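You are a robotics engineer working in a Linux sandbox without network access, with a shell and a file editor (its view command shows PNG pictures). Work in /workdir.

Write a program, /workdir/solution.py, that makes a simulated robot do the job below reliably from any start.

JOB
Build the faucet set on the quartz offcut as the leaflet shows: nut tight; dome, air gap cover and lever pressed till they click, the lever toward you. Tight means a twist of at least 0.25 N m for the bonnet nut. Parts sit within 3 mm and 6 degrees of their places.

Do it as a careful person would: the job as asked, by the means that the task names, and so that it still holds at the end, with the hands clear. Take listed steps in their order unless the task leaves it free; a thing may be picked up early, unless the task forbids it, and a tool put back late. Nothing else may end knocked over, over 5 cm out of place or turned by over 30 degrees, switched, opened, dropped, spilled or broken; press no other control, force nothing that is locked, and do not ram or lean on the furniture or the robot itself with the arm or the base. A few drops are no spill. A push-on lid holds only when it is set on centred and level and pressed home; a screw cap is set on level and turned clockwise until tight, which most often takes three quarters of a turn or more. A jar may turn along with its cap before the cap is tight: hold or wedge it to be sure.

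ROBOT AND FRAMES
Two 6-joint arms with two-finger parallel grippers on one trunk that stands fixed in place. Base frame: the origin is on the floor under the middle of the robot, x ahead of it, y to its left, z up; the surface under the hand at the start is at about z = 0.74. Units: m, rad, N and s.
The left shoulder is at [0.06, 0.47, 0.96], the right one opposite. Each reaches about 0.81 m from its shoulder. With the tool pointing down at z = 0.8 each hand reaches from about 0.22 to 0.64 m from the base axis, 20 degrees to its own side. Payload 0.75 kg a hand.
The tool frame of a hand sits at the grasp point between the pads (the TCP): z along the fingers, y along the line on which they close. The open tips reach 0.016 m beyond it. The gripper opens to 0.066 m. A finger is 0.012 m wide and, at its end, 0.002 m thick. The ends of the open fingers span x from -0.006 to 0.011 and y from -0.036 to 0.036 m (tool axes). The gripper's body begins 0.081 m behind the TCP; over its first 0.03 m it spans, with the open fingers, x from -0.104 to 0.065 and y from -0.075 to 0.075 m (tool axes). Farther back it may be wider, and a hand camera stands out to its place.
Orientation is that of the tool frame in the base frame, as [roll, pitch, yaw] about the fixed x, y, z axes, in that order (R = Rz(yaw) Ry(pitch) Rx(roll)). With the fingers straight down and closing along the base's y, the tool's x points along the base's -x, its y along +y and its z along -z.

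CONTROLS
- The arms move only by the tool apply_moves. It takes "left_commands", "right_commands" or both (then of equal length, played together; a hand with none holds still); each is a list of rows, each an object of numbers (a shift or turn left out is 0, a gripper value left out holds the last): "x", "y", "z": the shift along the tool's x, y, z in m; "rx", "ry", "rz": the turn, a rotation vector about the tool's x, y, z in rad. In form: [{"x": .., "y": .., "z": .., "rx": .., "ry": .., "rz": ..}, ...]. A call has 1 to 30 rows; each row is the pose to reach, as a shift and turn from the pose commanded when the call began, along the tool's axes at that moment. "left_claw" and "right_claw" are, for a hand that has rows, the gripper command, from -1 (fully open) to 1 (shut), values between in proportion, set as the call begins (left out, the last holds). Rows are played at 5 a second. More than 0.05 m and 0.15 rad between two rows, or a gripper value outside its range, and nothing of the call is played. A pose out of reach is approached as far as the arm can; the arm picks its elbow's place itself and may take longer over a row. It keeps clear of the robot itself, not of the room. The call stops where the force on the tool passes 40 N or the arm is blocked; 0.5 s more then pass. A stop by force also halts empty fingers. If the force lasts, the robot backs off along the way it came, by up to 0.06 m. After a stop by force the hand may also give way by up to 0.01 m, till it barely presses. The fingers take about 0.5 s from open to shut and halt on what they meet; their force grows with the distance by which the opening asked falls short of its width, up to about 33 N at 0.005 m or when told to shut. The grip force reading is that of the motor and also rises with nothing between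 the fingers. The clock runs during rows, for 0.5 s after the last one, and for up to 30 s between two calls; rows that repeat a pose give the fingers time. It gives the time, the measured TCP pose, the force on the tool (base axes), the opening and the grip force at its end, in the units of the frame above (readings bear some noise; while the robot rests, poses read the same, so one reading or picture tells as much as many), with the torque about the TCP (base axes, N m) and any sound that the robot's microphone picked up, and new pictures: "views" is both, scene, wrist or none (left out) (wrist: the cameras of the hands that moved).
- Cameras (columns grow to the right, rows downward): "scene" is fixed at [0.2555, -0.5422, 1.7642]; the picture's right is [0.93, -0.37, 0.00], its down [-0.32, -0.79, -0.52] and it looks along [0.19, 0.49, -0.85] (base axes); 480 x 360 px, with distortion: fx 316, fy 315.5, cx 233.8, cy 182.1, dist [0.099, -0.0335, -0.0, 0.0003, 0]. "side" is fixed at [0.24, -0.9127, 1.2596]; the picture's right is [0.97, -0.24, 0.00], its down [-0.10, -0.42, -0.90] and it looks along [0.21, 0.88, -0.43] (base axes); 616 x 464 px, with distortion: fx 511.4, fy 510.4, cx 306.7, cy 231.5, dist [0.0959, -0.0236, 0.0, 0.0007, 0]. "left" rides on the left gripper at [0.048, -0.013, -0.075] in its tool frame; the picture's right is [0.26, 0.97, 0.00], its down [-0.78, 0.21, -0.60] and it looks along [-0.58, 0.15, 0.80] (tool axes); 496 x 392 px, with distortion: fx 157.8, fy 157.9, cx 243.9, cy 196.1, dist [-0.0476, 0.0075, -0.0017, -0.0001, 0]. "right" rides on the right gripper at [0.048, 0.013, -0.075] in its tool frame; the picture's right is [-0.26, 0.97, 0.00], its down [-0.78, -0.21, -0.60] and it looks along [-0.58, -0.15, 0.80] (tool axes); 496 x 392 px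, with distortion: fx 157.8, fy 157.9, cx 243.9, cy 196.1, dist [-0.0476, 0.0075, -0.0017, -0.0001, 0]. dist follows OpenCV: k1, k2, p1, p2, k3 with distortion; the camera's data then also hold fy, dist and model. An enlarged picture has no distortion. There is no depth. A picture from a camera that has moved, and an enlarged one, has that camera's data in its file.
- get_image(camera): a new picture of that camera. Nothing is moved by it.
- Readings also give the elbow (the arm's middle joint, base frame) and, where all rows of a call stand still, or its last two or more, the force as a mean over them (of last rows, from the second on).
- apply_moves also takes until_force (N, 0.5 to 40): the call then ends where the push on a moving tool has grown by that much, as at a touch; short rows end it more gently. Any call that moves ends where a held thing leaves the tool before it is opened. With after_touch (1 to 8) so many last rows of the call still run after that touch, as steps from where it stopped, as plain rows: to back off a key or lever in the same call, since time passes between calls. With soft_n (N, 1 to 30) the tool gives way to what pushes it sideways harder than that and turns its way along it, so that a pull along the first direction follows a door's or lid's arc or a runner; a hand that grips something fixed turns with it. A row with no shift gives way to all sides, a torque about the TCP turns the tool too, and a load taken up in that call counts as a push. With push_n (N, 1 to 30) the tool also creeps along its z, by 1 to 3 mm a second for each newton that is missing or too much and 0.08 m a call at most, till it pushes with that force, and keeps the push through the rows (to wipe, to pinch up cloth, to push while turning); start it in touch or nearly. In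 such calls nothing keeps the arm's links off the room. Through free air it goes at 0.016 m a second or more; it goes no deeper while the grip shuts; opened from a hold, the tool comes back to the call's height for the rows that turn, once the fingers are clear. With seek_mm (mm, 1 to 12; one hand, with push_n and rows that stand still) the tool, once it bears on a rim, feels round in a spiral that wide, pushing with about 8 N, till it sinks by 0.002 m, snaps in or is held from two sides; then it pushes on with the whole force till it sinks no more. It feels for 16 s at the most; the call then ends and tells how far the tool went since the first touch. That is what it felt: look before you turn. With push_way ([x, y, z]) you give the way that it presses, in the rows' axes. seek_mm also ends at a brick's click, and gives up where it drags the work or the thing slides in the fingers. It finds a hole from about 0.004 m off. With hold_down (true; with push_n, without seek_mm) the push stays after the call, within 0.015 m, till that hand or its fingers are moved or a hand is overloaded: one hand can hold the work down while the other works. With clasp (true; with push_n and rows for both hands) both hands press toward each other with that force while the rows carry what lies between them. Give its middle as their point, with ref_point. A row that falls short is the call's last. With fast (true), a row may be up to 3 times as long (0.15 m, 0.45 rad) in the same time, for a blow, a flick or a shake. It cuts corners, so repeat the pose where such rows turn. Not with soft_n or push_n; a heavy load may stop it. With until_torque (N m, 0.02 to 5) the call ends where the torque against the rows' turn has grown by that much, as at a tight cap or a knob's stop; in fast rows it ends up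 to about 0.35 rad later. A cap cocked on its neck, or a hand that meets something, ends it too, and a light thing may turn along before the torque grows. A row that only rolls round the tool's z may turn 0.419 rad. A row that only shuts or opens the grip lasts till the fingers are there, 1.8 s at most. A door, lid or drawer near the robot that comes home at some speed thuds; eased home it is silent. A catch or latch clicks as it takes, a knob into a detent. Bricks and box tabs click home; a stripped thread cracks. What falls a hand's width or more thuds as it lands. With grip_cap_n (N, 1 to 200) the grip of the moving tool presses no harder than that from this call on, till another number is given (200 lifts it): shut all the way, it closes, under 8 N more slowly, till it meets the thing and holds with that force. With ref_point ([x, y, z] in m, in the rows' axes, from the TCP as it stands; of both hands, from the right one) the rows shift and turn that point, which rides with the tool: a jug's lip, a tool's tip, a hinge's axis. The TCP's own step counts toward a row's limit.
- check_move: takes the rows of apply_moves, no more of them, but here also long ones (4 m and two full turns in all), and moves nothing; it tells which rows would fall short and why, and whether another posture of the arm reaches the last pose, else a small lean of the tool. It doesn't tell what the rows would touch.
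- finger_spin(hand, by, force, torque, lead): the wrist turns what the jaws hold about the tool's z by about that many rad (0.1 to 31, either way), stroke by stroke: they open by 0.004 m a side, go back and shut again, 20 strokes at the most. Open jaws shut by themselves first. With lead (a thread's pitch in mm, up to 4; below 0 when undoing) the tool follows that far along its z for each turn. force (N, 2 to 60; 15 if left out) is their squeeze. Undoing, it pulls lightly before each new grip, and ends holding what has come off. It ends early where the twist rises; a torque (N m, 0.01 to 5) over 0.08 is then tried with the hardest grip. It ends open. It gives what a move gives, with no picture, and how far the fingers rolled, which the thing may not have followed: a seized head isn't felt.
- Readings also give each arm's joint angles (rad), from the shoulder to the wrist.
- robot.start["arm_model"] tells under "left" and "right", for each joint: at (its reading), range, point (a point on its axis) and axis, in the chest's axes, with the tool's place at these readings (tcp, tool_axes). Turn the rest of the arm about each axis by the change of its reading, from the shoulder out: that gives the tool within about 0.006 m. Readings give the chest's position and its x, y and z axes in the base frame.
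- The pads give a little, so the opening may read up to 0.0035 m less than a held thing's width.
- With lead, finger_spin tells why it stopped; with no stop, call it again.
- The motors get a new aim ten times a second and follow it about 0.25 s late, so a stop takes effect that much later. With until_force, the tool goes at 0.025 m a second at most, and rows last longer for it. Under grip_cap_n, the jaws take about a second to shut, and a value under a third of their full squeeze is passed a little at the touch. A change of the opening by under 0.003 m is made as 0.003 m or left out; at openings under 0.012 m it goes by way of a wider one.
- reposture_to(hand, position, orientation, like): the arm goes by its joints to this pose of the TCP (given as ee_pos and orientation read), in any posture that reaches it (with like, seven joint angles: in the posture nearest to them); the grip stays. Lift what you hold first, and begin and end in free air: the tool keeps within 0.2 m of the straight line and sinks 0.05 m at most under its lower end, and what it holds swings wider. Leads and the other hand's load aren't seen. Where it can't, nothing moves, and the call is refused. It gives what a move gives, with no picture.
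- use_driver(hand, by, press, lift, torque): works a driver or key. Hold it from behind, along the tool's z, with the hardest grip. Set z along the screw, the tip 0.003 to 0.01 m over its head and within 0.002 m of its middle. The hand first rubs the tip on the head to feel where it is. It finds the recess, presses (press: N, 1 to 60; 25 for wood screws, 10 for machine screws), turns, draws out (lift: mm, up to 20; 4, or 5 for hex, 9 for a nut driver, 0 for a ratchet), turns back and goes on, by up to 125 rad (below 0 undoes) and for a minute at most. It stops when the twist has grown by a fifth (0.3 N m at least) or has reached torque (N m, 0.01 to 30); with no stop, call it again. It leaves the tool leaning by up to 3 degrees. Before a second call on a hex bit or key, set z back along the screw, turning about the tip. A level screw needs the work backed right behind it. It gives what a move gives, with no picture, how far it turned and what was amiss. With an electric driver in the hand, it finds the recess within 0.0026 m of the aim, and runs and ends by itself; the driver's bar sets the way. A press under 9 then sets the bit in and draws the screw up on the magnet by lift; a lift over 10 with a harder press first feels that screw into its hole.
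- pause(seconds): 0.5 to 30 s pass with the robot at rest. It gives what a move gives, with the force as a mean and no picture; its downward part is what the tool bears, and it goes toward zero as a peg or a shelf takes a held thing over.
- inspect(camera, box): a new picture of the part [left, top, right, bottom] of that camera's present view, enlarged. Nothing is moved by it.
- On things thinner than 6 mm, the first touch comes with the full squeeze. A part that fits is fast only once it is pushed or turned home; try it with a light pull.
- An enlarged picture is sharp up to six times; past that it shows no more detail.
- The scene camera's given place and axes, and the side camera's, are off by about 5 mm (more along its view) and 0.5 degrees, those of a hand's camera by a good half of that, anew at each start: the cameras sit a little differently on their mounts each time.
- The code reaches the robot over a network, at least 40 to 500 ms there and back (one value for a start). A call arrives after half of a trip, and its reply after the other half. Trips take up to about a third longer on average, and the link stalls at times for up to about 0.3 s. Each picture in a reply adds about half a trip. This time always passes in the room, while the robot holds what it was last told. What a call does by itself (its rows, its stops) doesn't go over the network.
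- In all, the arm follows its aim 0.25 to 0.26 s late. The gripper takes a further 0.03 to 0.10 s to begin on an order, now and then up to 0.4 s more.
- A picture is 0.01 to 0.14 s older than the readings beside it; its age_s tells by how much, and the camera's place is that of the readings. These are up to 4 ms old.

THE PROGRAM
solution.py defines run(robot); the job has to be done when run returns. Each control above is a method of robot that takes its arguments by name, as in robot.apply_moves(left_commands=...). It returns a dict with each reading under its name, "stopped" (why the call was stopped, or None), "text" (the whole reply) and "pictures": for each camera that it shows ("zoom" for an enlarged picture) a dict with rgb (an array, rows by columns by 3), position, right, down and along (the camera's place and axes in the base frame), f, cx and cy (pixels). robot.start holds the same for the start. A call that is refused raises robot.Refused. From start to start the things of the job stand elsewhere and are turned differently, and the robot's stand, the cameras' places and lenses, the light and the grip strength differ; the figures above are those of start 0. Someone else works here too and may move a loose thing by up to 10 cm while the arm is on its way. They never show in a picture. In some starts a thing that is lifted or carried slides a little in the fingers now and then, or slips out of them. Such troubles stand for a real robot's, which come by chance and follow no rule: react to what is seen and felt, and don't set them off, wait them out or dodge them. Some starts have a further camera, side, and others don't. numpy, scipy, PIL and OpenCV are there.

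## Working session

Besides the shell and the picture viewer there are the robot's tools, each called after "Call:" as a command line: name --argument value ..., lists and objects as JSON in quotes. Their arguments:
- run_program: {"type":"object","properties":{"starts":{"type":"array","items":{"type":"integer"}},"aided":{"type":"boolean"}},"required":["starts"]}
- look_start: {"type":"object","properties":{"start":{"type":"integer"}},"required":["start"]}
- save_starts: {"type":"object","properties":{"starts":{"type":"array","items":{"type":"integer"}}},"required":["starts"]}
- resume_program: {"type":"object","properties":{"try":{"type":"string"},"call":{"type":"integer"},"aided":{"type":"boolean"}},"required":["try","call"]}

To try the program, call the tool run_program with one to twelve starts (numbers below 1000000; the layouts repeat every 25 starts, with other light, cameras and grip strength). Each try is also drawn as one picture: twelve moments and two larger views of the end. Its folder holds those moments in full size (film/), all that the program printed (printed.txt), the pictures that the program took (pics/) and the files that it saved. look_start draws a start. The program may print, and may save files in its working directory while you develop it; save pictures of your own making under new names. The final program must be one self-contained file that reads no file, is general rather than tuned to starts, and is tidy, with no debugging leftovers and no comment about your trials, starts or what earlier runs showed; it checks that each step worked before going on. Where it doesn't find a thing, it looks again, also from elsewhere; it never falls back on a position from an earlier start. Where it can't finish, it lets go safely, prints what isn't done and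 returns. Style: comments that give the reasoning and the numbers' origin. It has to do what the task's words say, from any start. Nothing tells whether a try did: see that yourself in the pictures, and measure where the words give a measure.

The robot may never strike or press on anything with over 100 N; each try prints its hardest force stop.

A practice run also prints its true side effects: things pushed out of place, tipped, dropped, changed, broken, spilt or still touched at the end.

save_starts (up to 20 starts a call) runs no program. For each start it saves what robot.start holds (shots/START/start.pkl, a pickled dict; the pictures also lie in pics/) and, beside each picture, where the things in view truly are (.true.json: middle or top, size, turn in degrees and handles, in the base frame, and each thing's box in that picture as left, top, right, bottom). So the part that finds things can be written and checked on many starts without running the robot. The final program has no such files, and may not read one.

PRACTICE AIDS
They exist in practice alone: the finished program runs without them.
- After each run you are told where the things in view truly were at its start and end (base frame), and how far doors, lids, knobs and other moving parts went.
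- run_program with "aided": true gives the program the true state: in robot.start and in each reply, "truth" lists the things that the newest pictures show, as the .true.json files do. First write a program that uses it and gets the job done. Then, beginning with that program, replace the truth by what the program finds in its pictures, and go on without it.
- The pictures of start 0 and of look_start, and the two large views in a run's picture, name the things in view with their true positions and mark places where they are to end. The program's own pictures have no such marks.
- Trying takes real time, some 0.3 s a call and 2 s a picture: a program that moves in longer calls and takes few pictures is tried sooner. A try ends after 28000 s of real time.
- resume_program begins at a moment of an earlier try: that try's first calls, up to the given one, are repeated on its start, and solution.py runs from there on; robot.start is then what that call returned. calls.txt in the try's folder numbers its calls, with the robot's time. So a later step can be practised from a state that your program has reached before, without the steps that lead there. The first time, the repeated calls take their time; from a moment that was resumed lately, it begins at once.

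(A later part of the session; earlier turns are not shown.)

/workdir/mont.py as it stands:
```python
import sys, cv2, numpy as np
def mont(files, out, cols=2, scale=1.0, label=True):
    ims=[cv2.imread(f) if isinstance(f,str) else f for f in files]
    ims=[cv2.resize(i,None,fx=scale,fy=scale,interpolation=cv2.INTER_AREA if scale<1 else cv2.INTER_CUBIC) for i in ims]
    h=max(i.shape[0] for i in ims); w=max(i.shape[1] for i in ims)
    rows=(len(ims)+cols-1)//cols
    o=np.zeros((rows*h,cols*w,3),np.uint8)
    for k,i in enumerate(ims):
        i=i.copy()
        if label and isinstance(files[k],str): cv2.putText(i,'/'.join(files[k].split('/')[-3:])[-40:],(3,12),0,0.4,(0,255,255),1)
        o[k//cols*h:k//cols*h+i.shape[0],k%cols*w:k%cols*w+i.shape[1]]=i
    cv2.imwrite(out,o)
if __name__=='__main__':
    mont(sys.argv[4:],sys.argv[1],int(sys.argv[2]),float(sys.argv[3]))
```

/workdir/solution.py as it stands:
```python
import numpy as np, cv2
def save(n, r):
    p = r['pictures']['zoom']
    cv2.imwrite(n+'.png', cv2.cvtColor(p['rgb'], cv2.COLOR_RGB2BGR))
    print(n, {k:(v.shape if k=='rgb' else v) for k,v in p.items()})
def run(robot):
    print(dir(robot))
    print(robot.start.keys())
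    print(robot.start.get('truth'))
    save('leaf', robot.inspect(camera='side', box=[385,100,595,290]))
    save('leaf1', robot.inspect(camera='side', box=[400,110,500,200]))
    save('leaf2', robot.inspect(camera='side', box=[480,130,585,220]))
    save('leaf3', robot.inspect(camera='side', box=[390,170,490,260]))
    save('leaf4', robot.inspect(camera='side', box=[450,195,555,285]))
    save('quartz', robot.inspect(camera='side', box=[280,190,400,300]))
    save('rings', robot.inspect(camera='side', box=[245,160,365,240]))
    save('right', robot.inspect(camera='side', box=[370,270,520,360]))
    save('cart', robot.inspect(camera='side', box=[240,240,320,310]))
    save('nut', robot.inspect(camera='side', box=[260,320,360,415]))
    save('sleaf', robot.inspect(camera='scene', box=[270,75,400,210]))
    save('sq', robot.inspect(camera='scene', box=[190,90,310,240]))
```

View /workdir/v/a.png

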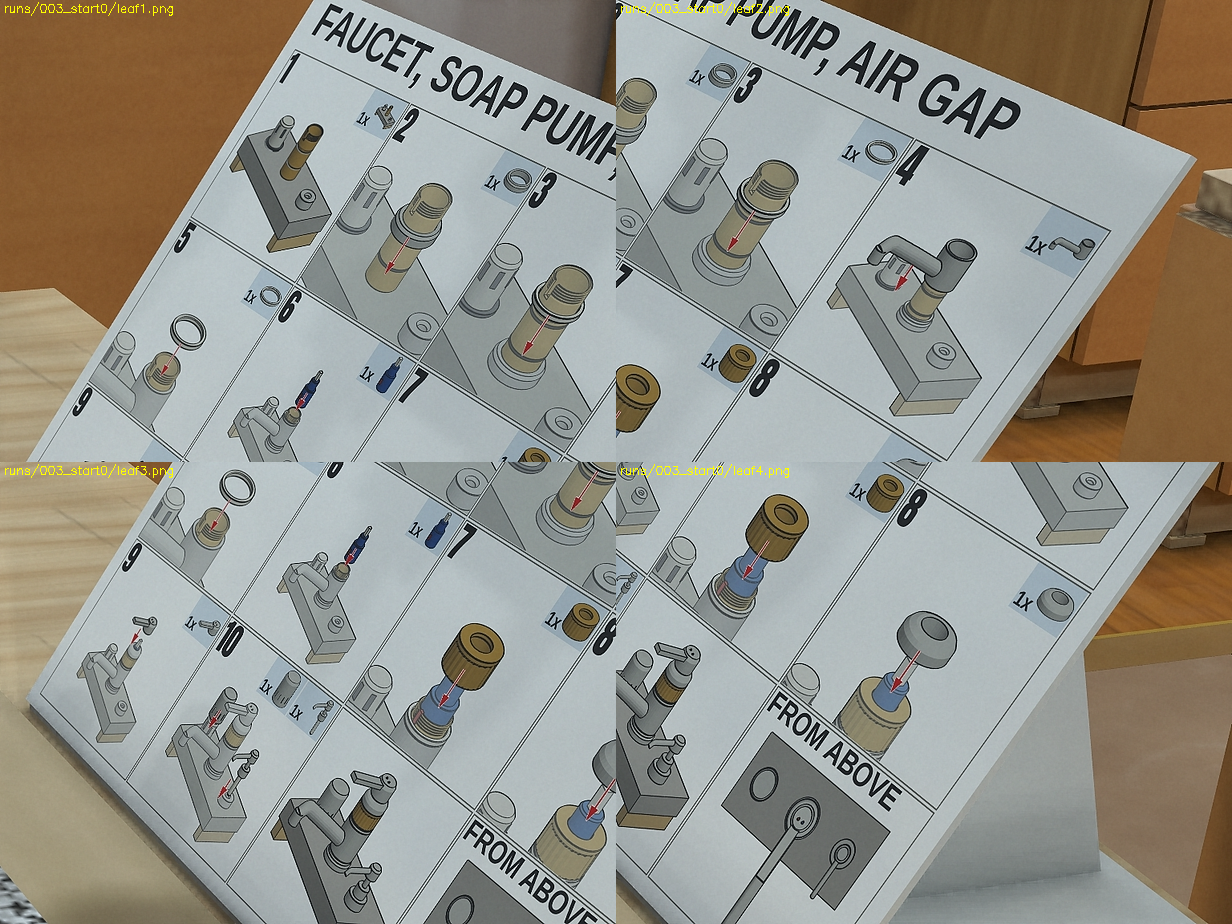

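View /workdir/v/b.png

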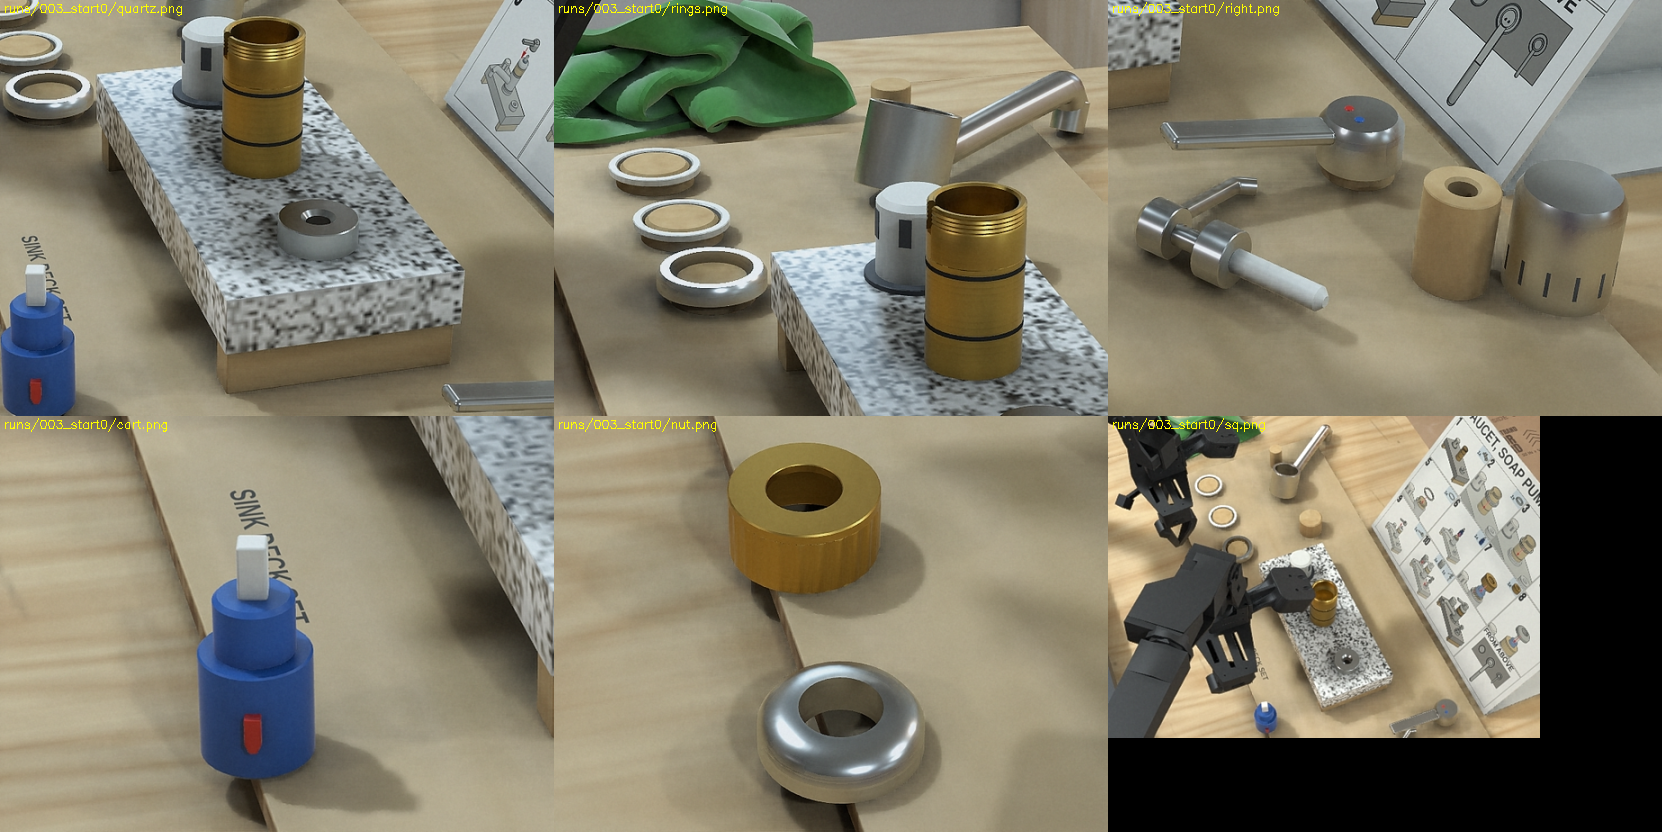

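```bash
cd /workdir; cat > lst.py <<'EOF'
import json,glob,sys,pickle,collections
S=sorted(int(p.split('/')[1]) for p in glob.glob('shots/*'))
by=collections.defaultdict(list)
for s in S:
    T={}
    for f in glob.glob(f'shots/{s}/pics/*.true.json'):
        for t in json.load(open(f))['things']:
            T[(t['name'],tuple(t['centre']))]=t
    d=pickle.load(open(f'shots/{s}/start.pkl','rb'))
    print(s,list(d['pictures']),d['left_ee_pos'],d['right_ee_pos'],d['chest position'],d['pictures']['scene']['position'],d['pictures']['scene']['f'],d['pictures'].get('side',{}).get('position'), d['arm_model']['left']['point'][1], d['pictures']['left']['f'])
    for t in T.values(): by[t['name']].append((s,t))
for n,l in by.items():
    print(n,l[0][1]['size'])
    for s,t in l: print('  ',s,t['centre'],t['yaw'],t['tilt'],t['foot_top_z'],{k:v for k,v in t.items() if k not in('name','centre','size','yaw','tilt','foot_top_z','box')} or '')
EOF
python3 lst.py
```

```text
0 ['scene', 'right', 'left', 'side'] [0.3361, 0.1081, 1.0112] [0.3239, -0.1416, 1.0124] [-0.0002, 0.0, 0.9598] [ 0.2555 -0.5422  1.7642] 316.0 [ 0.24   -0.9127  1.2596] [0.06, 0.47, 0.0] 157.8
1 ['scene', 'right', 'left', 'side'] [0.2807, 0.0723, 1.0685] [0.3053, -0.1787, 1.0902] [-0.0002, -0.0, 0.9601] [ 0.2888 -0.7184  1.6589] 335.4 [-0.0944 -1.1595  1.457 ] [0.06, 0.47, 0.0] 157.8
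2 ['scene', 'right', 'left', 'side'] [0.3257, 0.1394, 1.0479] [0.3715, -0.1893, 1.0123] [0.0001, -0.0, 0.96] [ 0.1747 -0.8086  1.4204] 348.5 [0.0598 0.731  1.3162] [0.06, 0.47, 0.0] 157.8
3 ['scene', 'right', 'left', 'side'] [0.3361, 0.1089, 1.0119] [0.3577, -0.2155, 1.0126] [-0.0001, -0.0, 0.9599] [0.0927 1.0557 1.596 ] 478.9 [ 0.2648 -1.0092  1.1033] [0.06, 0.47, 0.0] 157.8
4 ['scene', 'right', 'left', 'side'] [0.2791, 0.0783, 1.0578] [0.3117, -0.1672, 1.1049] [0.0, 0.0, 0.96] [ 0.2632 -0.8232  1.4289] 351.2 [0.2203 0.8025 1.3203] [0.06, 0.47, 0.0] 157.8
5 ['scene', 'right', 'left', 'side'] [0.3308, 0.1255, 1.0124] [0.3665, -0.2002, 1.0127] [0.0001, 0.0, 0.9601] [-0.5156 -0.945   2.0521] 478.9 [0.034  0.8278 1.2101] [0.06, 0.47, 0.0] 157.8
6 ['scene', 'right', 'left', 'side'] [0.3135, 0.1647, 1.0999] [0.3325, -0.1183, 1.0119] [0.0, -0.0001, 0.96] [ 0.2585 -0.5265  1.7381] 354.1 [0.1983 0.8688 1.3078] [0.06, 0.47, 0.0] 157.8
7 ['scene', 'right', 'left', 'side'] [0.3391, 0.0996, 1.0113] [0.3157, -0.1587, 1.0739] [0.0, 0.0, 0.96] [0.2428 0.3994 1.69  ] 393.0 [ 0.2658 -0.9298  1.237 ] [0.06, 0.47, 0.0] 157.8
8 ['scene', 'right', 'left', 'side'] [0.3384, 0.1011, 1.0114] [0.2685, -0.108, 1.079] [0.0001, -0.0, 0.96] [ 0.1919 -0.8668  1.4801] 365.0 [-0.282   1.0248  1.3614] [0.06, 0.47, 0.0] 157.8
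9 ['scene', 'right', 'left', 'side'] [0.2844, 0.0532, 1.0497] [0.3179, -0.2728, 1.1296] [0.0, -0.0, 0.96] [-0.0287  0.6069  1.9789] 478.9 [ 0.1665 -1.033   1.1509] [0.06, 0.47, 0.0] 157.8
10 ['scene', 'right', 'left', 'side'] [0.2742, 0.0931, 1.0716] [0.315, -0.1604, 1.0948] [-0.0, -0.0001, 0.9601] [ 1.111  -0.3346  1.5953] 404.4 [0.0135 0.7887 1.231 ] [0.06, 0.47, 0.0] 157.8
11 ['scene', 'right', 'left', 'side'] [0.2858, 0.0467, 1.0823] [0.3384, -0.2452, 1.0688] [-0.0001, 0.0001, 0.9601] [ 1.1992 -0.3113  1.5513] 378.4 [ 0.0648 -1.4092  1.1959] [0.06, 0.47, 0.0] 157.8
base ring [0.058, 0.058, 0.01]
   0 [0.45, 0.2, 0.764] -90.0 0 [0.759, 0.769] 
   1 [0.5, 0.1, 0.764] -90.0 0 [0.759, 0.769] 
   2 [0.45, 0.2, 0.764] -90.0 0 [0.759, 0.769] 
   3 [0.45, 0.2, 0.764] -90.0 0 [0.759, 0.769] 
   4 [0.45, 0.2, 0.764] -90.0 0 [0.759, 0.769] 
   5 [0.45, 0.2, 0.764] -90.0 0 [0.759, 0.769] 
   6 [0.45, 0.25, 0.764] -90.0 0 [0.759, 0.769] 
   7 [0.5, 0.15, 0.764] -90.0 0 [0.759, 0.769] 
   8 [0.45, 0.2, 0.764] -90.0 0 [0.759, 0.769] 
   9 [0.45, 0.1, 0.764] -90.0 0 [0.759, 0.769] 
   10 [0.45, 0.2, 0.764] -90.0 0 [0.759, 0.769] 
   11 [0.45, 0.1, 0.764] -90.0 0 [0.759, 0.769] 
bearing ring [0.054, 0.054, 0.004]
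   0 [0.45, 0.285, 0.762] -90.0 0 [0.76, 0.764] 
   0 [0.45, 0.37, 0.762] -90.0 0 [0.76, 0.764] 
   1 [0.5, 0.185, 0.762] -90.0 0 [0.76, 0.764] 
   1 [0.5, 0.27, 0.762] -90.0 0 [0.76, 0.764] 
   2 [0.45, 0.285, 0.762] -90.0 0 [0.76, 0.764] 
   2 [0.45, 0.37, 0.762] -90.0 0 [0.76, 0.764] 
   3 [0.45, 0.285, 0.762] -90.0 0 [0.76, 0.764] 
   3 [0.45, 0.37, 0.762] -90.0 0 [0.76, 0.764] 
   4 [0.45, 0.285, 0.762] -90.0 0 [0.76, 0.764] 
   4 [0.45, 0.37, 0.762] -90.0 0 [0.76, 0.764] 
   5 [0.45, 0.285, 0.762] -90.0 0 [0.76, 0.764] 
   5 [0.45, 0.37, 0.762] -90.0 0 [0.76, 0.764] 
   6 [0.45, 0.335, 0.762] -90.0 0 [0.76, 0.764] 
   6 [0.45, 0.42, 0.762] -90.0 0 [0.76, 0.764] 
   7 [0.5, 0.235, 0.762] -90.0 0 [0.76, 0.764] 
   7 [0.5, 0.32, 0.762] -90.0 0 [0.76, 0.764] 
   8 [0.45, 0.285, 0.762] -90.0 0 [0.76, 0.764] 
   8 [0.45, 0.37, 0.762] -90.0 0 [0.76, 0.764] 
   9 [0.45, 0.185, 0.762] -90.0 0 [0.76, 0.764] 
   9 [0.45, 0.27, 0.762] -90.0 0 [0.76, 0.764] 
   10 [0.45, 0.285, 0.762] -90.0 0 [0.76, 0.764] 
   10 [0.45, 0.37, 0.762] -90.0 0 [0.76, 0.764] 
   11 [0.45, 0.185, 0.762] -90.0 0 [0.76, 0.764] 
   11 [0.45, 0.27, 0.762] -90.0 0 [0.76, 0.764] 
swivel spout [0.054, 0.22, 0.086]
   0 [0.651, 0.36, 0.773] 129.0 20 [0.695, 0.851] 
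   1 [0.647, 0.219, 0.778] 154.0 16 [0.705, 0.851] 
   2 [0.595, 0.283, 0.795] 180.0 0 [0.752, 0.838] 
   3 [0.684, 0.267, 0.771] -114.0 12 [0.706, 0.835] 
   4 [0.595, 0.283, 0.795] 180.0 0 [0.752, 0.838] 
   5 [0.607, 0.314, 0.778] -144.0 16 [0.705, 0.851] 
   6 [0.595, 0.333, 0.795] 180.0 0 [0.752, 0.838] 
   7 [0.712, 0.219, 0.773] 87.0 20 [0.695, 0.851] 
   8 [0.637, 0.329, 0.773] 71.0 21 [0.693, 0.853] 
   9 [0.629, 0.246, 0.773] 76.0 20 [0.695, 0.851] 
   10 [0.652, 0.267, 0.778] -3.0 16 [0.705, 0.851] 
   11 [0.611, 0.188, 0.778] 52.0 16 [0.705, 0.851] 
faucet cartridge [0.035, 0.038, 0.073]
   0 [0.378, -0.137, 0.788] -14.0 0 [0.752, 0.825] 
   1 [0.439, -0.181, 0.788] 9.0 0 [0.752, 0.825] 
   2 [0.428, -0.115, 0.788] -16.0 0 [0.752, 0.825] 
   3 [0.411, -0.157, 0.788] -70.0 0 [0.752, 0.825] 
   4 [0.295, -0.268, 0.756] -84.0 90 [0.73, 0.782] 
   5 [0.418, -0.039, 0.788] 66.0 0 [0.752, 0.825] 
   6 [0.277, -0.177, 0.759] 102.0 90 [0.734, 0.784] 
   7 [0.459, -0.042, 0.788] -153.0 0 [0.752, 0.825] 
   8 [0.315, -0.245, 0.758] 90.0 90 [0.734, 0.783] 
   9 [0.402, -0.284, 0.788] 134.0 0 [0.752, 0.825] 
   10 [0.399, -0.128, 0.788] -146.0 0 [0.752, 0.825] 
   11 [0.407, -0.154, 0.788] 0.0 0 [0.752, 0.825] 
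soap pump [0.026, 0.082, 0.09]
   0 [0.575, -0.282, 0.762] -133.0 92 [0.742, 0.781] 
   1 [0.618, -0.388, 0.762] 37.0 92 [0.742, 0.781] 
   2 [0.596, -0.379, 0.762] 29.0 92 [0.742, 0.781] 
   3 [0.651, -0.448, 0.758] 80.0 95 [0.738, 0.777] 
   4 [0.666, -0.304, 0.757] 128.0 92 [0.73, 0.783] 
   5 [0.659, -0.277, 0.762] 108.0 93 [0.742, 0.783] 
   6 [0.649, -0.378, 0.761] 156.0 92 [0.742, 0.781] 
   7 [0.678, -0.464, 0.762] -176.0 92 [0.742, 0.781] 
   8 [0.589, -0.432, 0.771] 71.0 116 [0.737, 0.806] 
   9 [0.541, -0.428, 0.762] 92.0 92 [0.742, 0.781] 
   10 [0.507, -0.32, 0.762] -138.0 92 [0.742, 0.781] 
   11 [0.69, -0.549, 0.757] 158.0 92 [0.73, 0.783] 
bonnet nut [0.053, 0.053, 0.024]
   0 [0.39, -0.292, 0.764] -85.0 0 [0.752, 0.776] 
   1 [0.45, -0.379, 0.764] -164.0 0 [0.752, 0.776] 
   2 [0.456, -0.227, 0.764] 144.0 0 [0.752, 0.776] 
   3 [0.364, -0.259, 0.761] 76.0 21 [0.738, 0.784] 
   4 [0.42, -0.141, 0.764] 98.0 0 [0.752, 0.776] 
   5 [0.419, -0.298, 0.764] -151.0 0 [0.752, 0.776] 
   6 [0.416, -0.108, 0.764] 61.0 0 [0.752, 0.776] 
   7 [0.526, -0.35, 0.764] 83.0 0 [0.752, 0.776] 
   8 [0.361, -0.119, 0.76] -88.0 19 [0.74, 0.78] 
   9 [0.357, -0.362, 0.759] 8.0 17 [0.739, 0.78] 
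   10 [0.368, -0.279, 0.762] -86.0 26 [0.739, 0.786] 
   11 [0.368, -0.401, 0.762] 92.0 25 [0.74, 0.785] 
dome cover [0.052, 0.052, 0.014]
   0 [0.378, -0.388, 0.759] 113.0 0 [0.752, 0.766] 
   1 [0.419, -0.462, 0.757] -103.0 25 [0.737, 0.777] 
   2 [0.415, -0.451, 0.759] 101.0 0 [0.752, 0.766] 
   3 [0.413, -0.366, 0.759] -157.0 0 [0.752, 0.766] 
   4 [0.469, -0.428, 0.759] -52.0 0 [0.752, 0.766] 
   5 [0.499, -0.43, 0.759] -19.0 0 [0.752, 0.766] 
   6 [0.477, -0.327, 0.759] 87.0 0 [0.752, 0.766] 
   7 [0.413, -0.379, 0.755] 148.0 19 [0.737, 0.774] 
   8 [0.41, -0.441, 0.759] 70.0 0 [0.752, 0.766] 
   9 [0.383, -0.487, 0.759] -115.0 0 [0.752, 0.766] 
   10 [0.398, -0.446, 0.759] 50.0 0 [0.752, 0.766] 
   11 [0.448, -0.438, 0.759] -108.0 0 [0.752, 0.766] 
faucet lever [0.039, 0.117, 0.035]
   0 [0.605, -0.23, 0.775] -90.0 2 [0.754, 0.795] 
   1 [0.63, -0.317, 0.77] 76.0 0 [0.752, 0.787] 
   2 [0.605, -0.245, 0.77] 73.0 0 [0.752, 0.787] 
   3 [0.638, -0.238, 0.772] 40.0 4 [0.751, 0.793] 
   4 [0.605, -0.23, 0.775] -90.0 2 [0.754, 0.795] 
   5 [0.548, -0.243, 0.77] -103.0 0 [0.752, 0.787] 
   6 [0.605, -0.179, 0.77] 93.0 0 [0.752, 0.787] 
   7 [0.685, -0.267, 0.77] 12.0 0 [0.752, 0.788] 
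   8 [0.605, -0.23, 0.775] -90.0 2 [0.754, 0.795] 
   9 [0.605, -0.33, 0.775] -90.0 2 [0.754, 0.795] 
   10 [0.605, -0.23, 0.775] -90.0 2 [0.754, 0.795] 
   11 [0.644, -0.236, 0.77] -16.0 0 [0.752, 0.787] 
air gap cover [0.045, 0.045, 0.052]
   0 [0.687, -0.33, 0.778] -166.0 0 [0.752, 0.804] 
   1 [0.698, -0.498, 0.778] 113.0 0 [0.752, 0.804] 
   2 [0.665, -0.369, 0.778] 103.0 0 [0.752, 0.804] 
   3 [0.544, -0.425, 0.778] 95.0 0 [0.752, 0.804] 
   4 [0.64, -0.369, 0.778] 12.0 0 [0.752, 0.804] 
   5 [0.505, -0.349, 0.778] -31.0 0 [0.752, 0.804] 
   6 [0.561, -0.355, 0.778] 8.0 0 [0.752, 0.804] 
   7 [0.581, -0.494, 0.778] -21.0 0 [0.752, 0.804] 
   8 [0.654, -0.433, 0.778] 127.0 0 [0.752, 0.804] 
   9 [0.685, -0.413, 0.778] 22.0 0 [0.752, 0.804] 
   10 [0.602, -0.492, 0.763] 179.0 90 [0.738, 0.787] 
   11 [0.65, -0.475, 0.778] -61.0 0 [0.752, 0.804] 
quartz offcut [0.28, 0.12, 0.131]
   0 [0.525, -0.015, 0.817] -90.0 0 [0.752, 0.883] 
   1 [0.575, -0.115, 0.817] -90.0 0 [0.752, 0.883] 
   2 [0.525, -0.015, 0.817] -90.0 0 [0.752, 0.883] 
   3 [0.525, -0.015, 0.817] -90.0 0 [0.752, 0.883] 
   4 [0.525, -0.015, 0.817] -90.0 0 [0.752, 0.883] 
   5 [0.525, -0.015, 0.817] -90.0 0 [0.752, 0.883] 
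   6 [0.525, 0.035, 0.817] -90.0 0 [0.752, 0.883] 
   7 [0.575, -0.065, 0.817] -90.0 0 [0.752, 0.883] 
   8 [0.525, -0.015, 0.817] -90.0 0 [0.752, 0.883] 
   9 [0.525, -0.115, 0.817] -90.0 0 [0.752, 0.883] 
   10 [0.525, -0.015, 0.817] -90.0 0 [0.752, 0.883] 
   11 [0.525, -0.115, 0.817] -90.0 0 [0.752, 0.883] 
faucet kit board [0.88, 0.32, 0.059]
   0 [0.535, -0.015, 0.769] -90.0 0 [0.74, 0.799] 
   1 [0.585, -0.115, 0.769] -90.0 0 [0.74, 0.799] 
   2 [0.535, -0.015, 0.769] -90.0 0 [0.74, 0.799] 
   3 [0.535, -0.015, 0.769] -90.0 0 [0.74, 0.799] 
   4 [0.535, -0.015, 0.769] -90.0 0 [0.74, 0.799] 
   5 [0.535, -0.015, 0.769] -90.0 0 [0.74, 0.799] 
   6 [0.535, 0.035, 0.769] -90.0 0 [0.74, 0.799] 
   7 [0.585, -0.065, 0.769] -90.0 0 [0.74, 0.799] 
   8 [0.535, -0.015, 0.769] -90.0 0 [0.74, 0.799] 
   9 [0.535, -0.115, 0.769] -90.0 0 [0.74, 0.799] 
   10 [0.535, -0.015, 0.769] -90.0 0 [0.74, 0.799] 
   11 [0.535, -0.115, 0.769] -90.0 0 [0.74, 0.799] 
```

```bash
cd /workdir; python3 mont.py v/a.png 4 1 $(for i in 0 1 2 3 4 5 6 7 8 9 10 11; do echo shots/$i/pics/000_scene.png; done)
```

```text
(no output)
```

View /workdir/v/a.png

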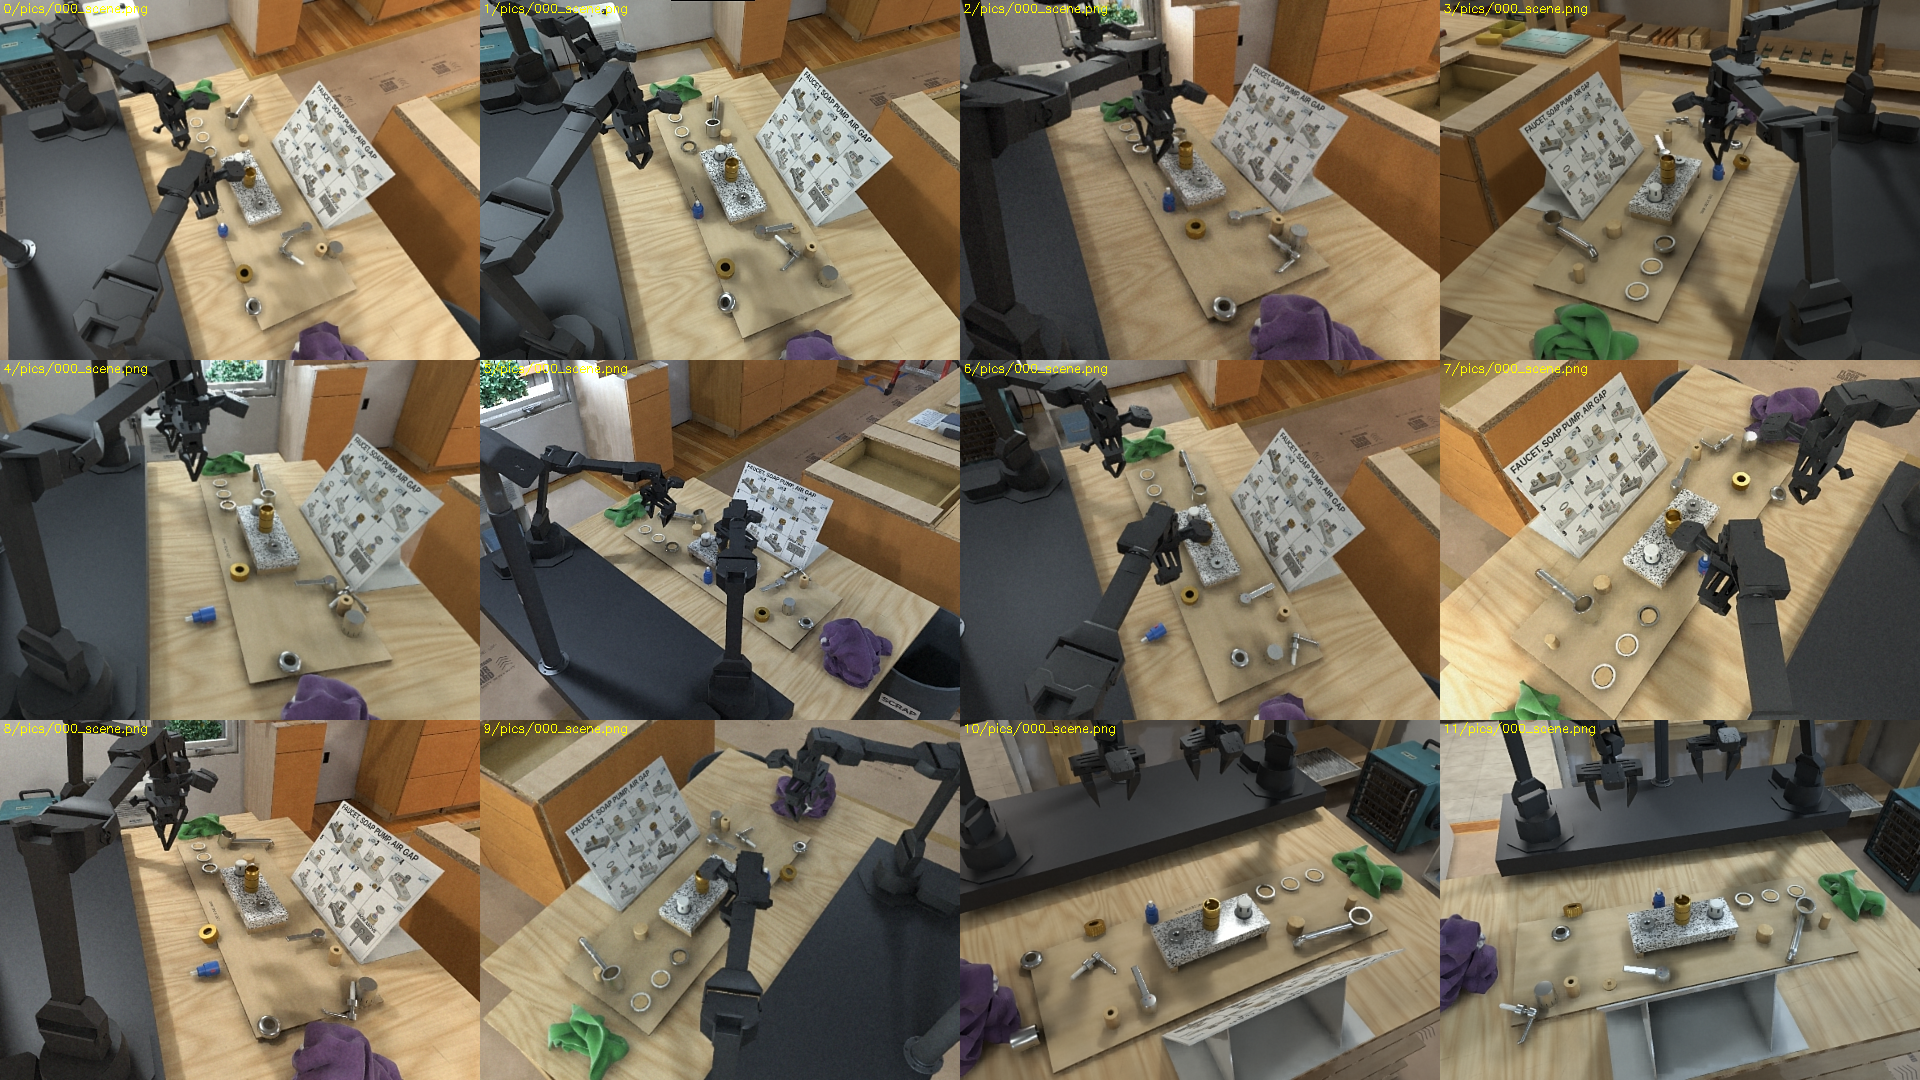

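```bash
cd /workdir; pip list 2>/dev/null | head -40; which gcc g++ cc; lscpu | head -20; cat > base.py <<'EOF'
import numpy as np, cv2, time, pickle, os
from scipy.spatial.transform import Rotation as Rot
def rv(v): return Rot.from_rotvec(np.asarray(v,float)).as_matrix()
def lg(R): return Rot.from_matrix(R).as_rotvec()
DOWN=np.diag([-1.,1,-1])
class Arm:
    def __init__(s,robot,side):
        s.robot=robot; s.side=side; s.take(robot.start)
    def take(s,r):
        s.r=r; s.p=np.array(r[s.side+'_ee_pos']); s.R=Rot.from_euler('xyz',r[s.side+'_orientation']).as_matrix(); s.F=np.array(r[s.side+'_ft_force']); s.w=r[s.side+'_width']
        s.q=np.array(r[s.side+'_joint angles'])
        return r
    def rel(s,d,w=(0,0,0),step=0.04,astep=0.13,hold=0,claw=None,**kw):
        d=np.asarray(d,float); w=np.asarray(w,float)
        n=int(max(1,np.ceil(np.linalg.norm(d)/step),np.ceil(np.linalg.norm(w)/astep)))
        dl=s.R.T@d; wl=s.R.T@w
        rows=[dict(zip(('x','y','z','rx','ry','rz'),map(float,np.r_[dl,wl]*(k+1)/n))) for k in range(n)]
        rows+=[rows[-1]]*hold
        a={s.side+'_commands':rows}
        if claw is not None: a[s.side+'_claw']=claw
        return s.take(s.robot.apply_moves(**a,**kw))
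    def go(s,p,R,n=2,**kw):
        for i in range(n):
            s.rel(np.asarray(p)-s.p,lg(R@s.R.T),**kw)
        return s.r
LOG=[]
def snap(robot,cam,box=None,tag=''):
    r=robot.get_image(camera=cam) if box is None else robot.inspect(camera=cam,box=[int(b) for b in box])
    p=dict(r['pictures']['zoom' if box is not None else cam]); p['cam']=cam; p['tag']=tag; p['box']=box
    p['read']={k:v for k,v in r.items() if k not in('pictures','text')}
    LOG.append(p); return p
def dump(): pickle.dump(LOG,open('log.pkl','wb'))
EOF
cat base.py > solution.py; cat >> solution.py <<'EOF'
def run(robot):
    print(os.getcwd(), os.cpu_count(), os.path.exists('/workdir/base.py'))
    L=Arm(robot,'left'); R=Arm(robot,'right')
    t=time.time()
    r=R.go([0.35,-0.35,1.0],DOWN,n=1); print(r['text']); print(list(r.keys()))
    print('t',time.time()-t)
    np.set_printoptions(precision=4,suppress=True,linewidth=200)
    def show(tag,A): print(tag,A.p,np.degrees(lg(A.R@DOWN.T)).round(2),A.F,A.r['left_moment'],A.r['clock'])
    show('L',L)
    for i in range(3):
        L.go([0.5,0.0,1.0],DOWN,n=1); show('go',L)
    for ax in range(3):
        for d in [0.001,0.001,0.001,0.001,0.001,0.001,-0.001,-0.001,-0.001,-0.001,-0.001,-0.001,-0.001,-0.001,0.005,0.005,-0.005,-0.005,0.02,-0.02]:
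            v=np.zeros(3); v[ax]=d; p0=L.p.copy(); R0=L.R.copy(); L.rel(v); print('ax',ax,d,((L.p-p0)*1000).round(1),np.degrees(lg(L.R@R0.T)).round(2),L.F)
    for i in range(2):
        L.take(robot.pause(seconds=2)); show('pause',L)
    print('t',time.time()-t)
    for (p,w) in [([0.5,0,1.0],[0,0,0]),([0.5,0,0.95],[0,0,0]),([0.45,0,1.0],[0,0,0]),([0.55,0,1.0],[0,0,0]),([0.5,0.1,1.0],[0,0,0]),([0.5,-0.08,1.0],[0,0,0]),([0.5,0,1.0],[0,0,0.7]),([0.5,0,1.0],[0,0,-0.7]),([0.5,0,1.0],[0,0,-1.5]),([0.5,0,1.0],[0,0.4,0]),([0.45,0,1.0],[0,-0.4,0]),([0.5,0.1,1.0],[-0.4,0,0]),([0.5,-0.05,1.0],[0.3,0,0]),([0.5,0,1.0],[0,0,0])]:
        L.go(p,rv(w)@DOWN); show('pose',L)
        snap(robot,'left',[60,20,436,317],'a')
    print('t',time.time()-t)
    dump()
EOF
```

```text
which: no gcc in (/usr/local/sbin:/usr/local/bin:/usr/sbin:/usr/bin:/sbin:/bin)
which: no g++ in (/usr/local/sbin:/usr/local/bin:/usr/sbin:/usr/bin:/sbin:/bin)
which: no cc in (/usr/local/sbin:/usr/local/bin:/usr/sbin:/usr/bin:/sbin:/bin)
bash: lscpu: command not found
```

Call:
run_program --starts '[0]' --aided true

```text
start 0: the program ran to its end; ended at 96 s after 108 calls; force stops 0; side effects: none; picture: runs/004_start0/film.png
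truly, at the start (base frame, m): base ring middle [0.45, 0.2, 0.764], turned -90.0 degrees; bearing ring middle [0.45, 0.285, 0.762], turned -90.0 degrees; swivel spout middle [0.651, 0.36, 0.773], turned 129.0 degrees; bearing ring middle [0.45, 0.37, 0.762], turned -90.0 degrees; faucet cartridge middle [0.378, -0.137, 0.788], turned -14.0 degrees; soap pump middle [0.575, -0.282, 0.762], turned -133.0 degrees; bonnet nut middle [0.39, -0.292, 0.764], turned -85.0 degrees; dome cover middle [0.378, -0.388, 0.759], turned 113.0 degrees; faucet lever middle [0.605, -0.23, 0.775], turned -90.0 degrees; air gap cover middle [0.687, -0.33, 0.778], turned -166.0 degrees; quartz offcut middle [0.525, -0.015, 0.817], turned -90.0 degrees; faucet kit board middle [0.535, -0.015, 0.769], turned -90.0 degrees
truly, at the end (base frame, m): base ring middle [0.45, 0.2, 0.764], turned -90.0 degrees; bearing ring middle [0.45, 0.285, 0.762], turned -90.0 degrees; swivel spout middle [0.651, 0.36, 0.773], turned 129.0 degrees; bearing ring middle [0.45, 0.37, 0.762], turned -90.0 degrees; faucet cartridge middle [0.378, -0.137, 0.788], turned -14.0 degrees; soap pump middle [0.575, -0.282, 0.762], turned -133.0 degrees; bonnet nut middle [0.39, -0.292, 0.764], turned -85.0 degrees; dome cover middle [0.378, -0.388, 0.759], turned 113.0 degrees; faucet lever middle [0.605, -0.23, 0.775], turned -90.0 degrees; air gap cover middle [0.687, -0.33, 0.778], turned -166.0 degrees; quartz offcut middle [0.525, -0.015, 0.817], turned -90.0 degrees; faucet kit board middle [0.535, -0.015, 0.769], turned -90.0 degrees; purple t-shirt middle [0.487, -0.608, 0.784], its own corners (two of the hem, then the upper outer ends) [[0.495, -0.702, 0.743], [0.469, -0.598, 0.742], [0.616, -0.689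, 0.752], [0.428, -0.677, 0.741]], the middle of its top edge [0.519, -0.498, 0.745], 12% lying open; faucet leaflet middle [0.805, -0.04, 0.873], turned -90.0 degrees
4]
ax 2 0.001 [0.2 0.2 1.4] [0. 0. 0.] [-12.9  15.5  -6.5]
ax 2 0.001 [0.  0.  0.5] [0. 0. 0.] [-12.8  16.4  -6.6]
ax 2 -0.001 [ 0.  -0.1 -0.1] [0. 0. 0.] [-13.1  15.2  -7.4]
ax 2 -0.001 [ 0.4 -0.4 -0.8] [0. 0. 0.] [-4.4  4.5 -0.4]
ax 2 -0.001 [ 0.3 -0.7  0.1] [-0.17 -0.17  0.  ] [ 2.2 -2.4  2.6]
ax 2 -0.001 [ 0.6 -0.2 -1.6] [-0.11  0.    0.  ] [ 4.9 -6.7  4.1]
ax 2 -0.001 [-0.3 -0.1 -1.6] [ 0.11  0.06 -0.  ] [ 5.8 -6.8  4.7]
ax 2 -0.001 [ 0.  -0.1 -1.3] [0. 0. 0.] [ 6.4 -8.   5.4]
ax 2 -0.001 [ 0.1 -0.2 -0.8] [0. 0. 0.] [ 7.3 -8.3  5.5]
ax 2 -0.001 [ 0.   0.4 -2.3] [ 0.06  0.11 -0.  ] [ 6.4 -9.3  4.8]
ax 2 0.005 [-0.7  0.8  2.9] [ 0.29  0.23 -0.  ] [-10.9  12.3  -5.7]
ax 2 0.005 [-0.4  0.1  6.9] [-0.17 -0.23  0.  ] [-12.2  14.3  -6.2]
ax 2 -0.005 [ 0.9 -1.2 -2.5] [-0.29 -0.17  0.  ] [ 4.7 -5.7  5. ]
ax 2 -0.005 [ 0.4  0.  -6.8] [ 0.17  0.11 -0.  ] [ 6.7 -8.9  4.4]
ax 2 0.02 [-0.7  0.8 17.9] [ 0.11  0.06 -0.  ] [-4.7  4.8 -2.2]
ax 2 -0.02 [ -0.3   0.3 -26.6] [ 0.75  0.63 -0.01] [ 3.6 -3.8 -0.2]
pause [0.4048 0.0549 0.9919] [ 1.41  1.03 -0.1 ] [-2.6  2.5 -4.1] [-0.01, 0.04, -0.06] 61.9
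pause [0.4048 0.0548 0.9926] [ 1.3   1.03 -0.1 ] [-1.6  1.8 -3.1] [0.0, 0.01, -0.07] 64.5
t 105.33000159263611
pose [0.4166 0.0447 0.9921] [ 1.01  0.92 -0.04] [ 3.  -5.4 -1.9] [0.12, 0.01, 0.1] 66.4
pose [0.4173 0.0459 0.9987] [0.49 0.52 0.02] [-4.5  3.7  0.9] [-0.07, -0.11, 0.16] 68.5
pose [0.4178 0.0455 1.0005] [0.09 0.17 0.03] [-2.8  2.4  0. ] [-0.09, -0.12, 0.09] 70.5
pose [0.4193 0.0455 0.9986] [ 0.09  0.23 -0.03] [-2.3  1.6  0.8] [-0.08, -0.13, 0.16] 72.6
pose [0.446  0.0671 0.998 ] [-0.21 -0.11  0.21] [-0.3  0.   1.1] [0.08, 0.13, 0.1] 74.6
pose [0.446  0.0672 0.9977] [-0.09 -0.11  0.21] [-1.3  0.2  0.6] [-0.03, 0.03, 0.03] 76.7
pose [0.4467 0.0665 0.9956] [-0.09 -0.11  0.43] [ 0.1 -0.1  0.6] [0.07, 0.12, -0.11] 78.7
pose [0.4471 0.0652 0.9844] [0.49 0.69 0.09] [ 1.7 -1.3 -4.6] [0.13, 0.06, 0.13] 81.0
pose [0.4467 0.0661 0.9975] [-0.38 -0.28 -2.1 ] [-4.   4.   0.5] [-0.11, -0.02, 0.07] 83.0
pose [0.4462 0.0666 0.9959] [-0.21  0.   -2.21] [-1.5  0.6  1. ] [-0.07, 0.01, 0.11] 85.1
pose [0.4497 0.0002 0.9916] [  0.59 -22.69  -0.46] [-2.2  2.9 -1.7] [-0.09, 0.0, -0.09] 87.8
pose [0.5    0.1005 1.0004] [-23.18   0.15  -0.18] [ 0.2 -0.3 -6. ] [-0.03, -0.08, 0.15] 90.7
pose [0.5002 0.069  1.016 ] [-17.18  -1.76  -1.06] [ 3.6 -2.4 -0.6] [-0.07, -0.07, -0.09] 93.2
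pose [0.4989 0.0699 1.0166] [-17.    -1.47  -1.07] [ 2.2 -1.3  0.2] [-0.16, -0.07, -0.08] 95.2
t 169.3720817565918
```

```bash
cd /workdir; R=runs/004_start0/pics; ls $R | head -40 | tr '\n' ' '; python3 mont.py v/a.png 3 1.2 $(ls $R/*zoom.png | sed -n '1p;5p;11p;12p;13p;14p')
```

```text
000_left.json 000_left.png 000_right.json 000_right.png 000_scene.json 000_scene.png 000_side.json 000_side.png 081_zoom.json 081_zoom.png 084_zoom.json 084_zoom.png 088_zoom.json 088_zoom.png 091_zoom.json 091_zoom.png 094_zoom.json 094_zoom.png 098_zoom.json 098_zoom.png 101_zoom.json 101_zoom.png 105_zoom.json 105_zoom.png 108_zoom.json 108_zoom.png 111_zoom.json 111_zoom.png 115_zoom.json 115_zoom.png 119_zoom.json 119_zoom.png 122_zoom.json 122_zoom.png 125_zoom.json 125_zoom.png 
```

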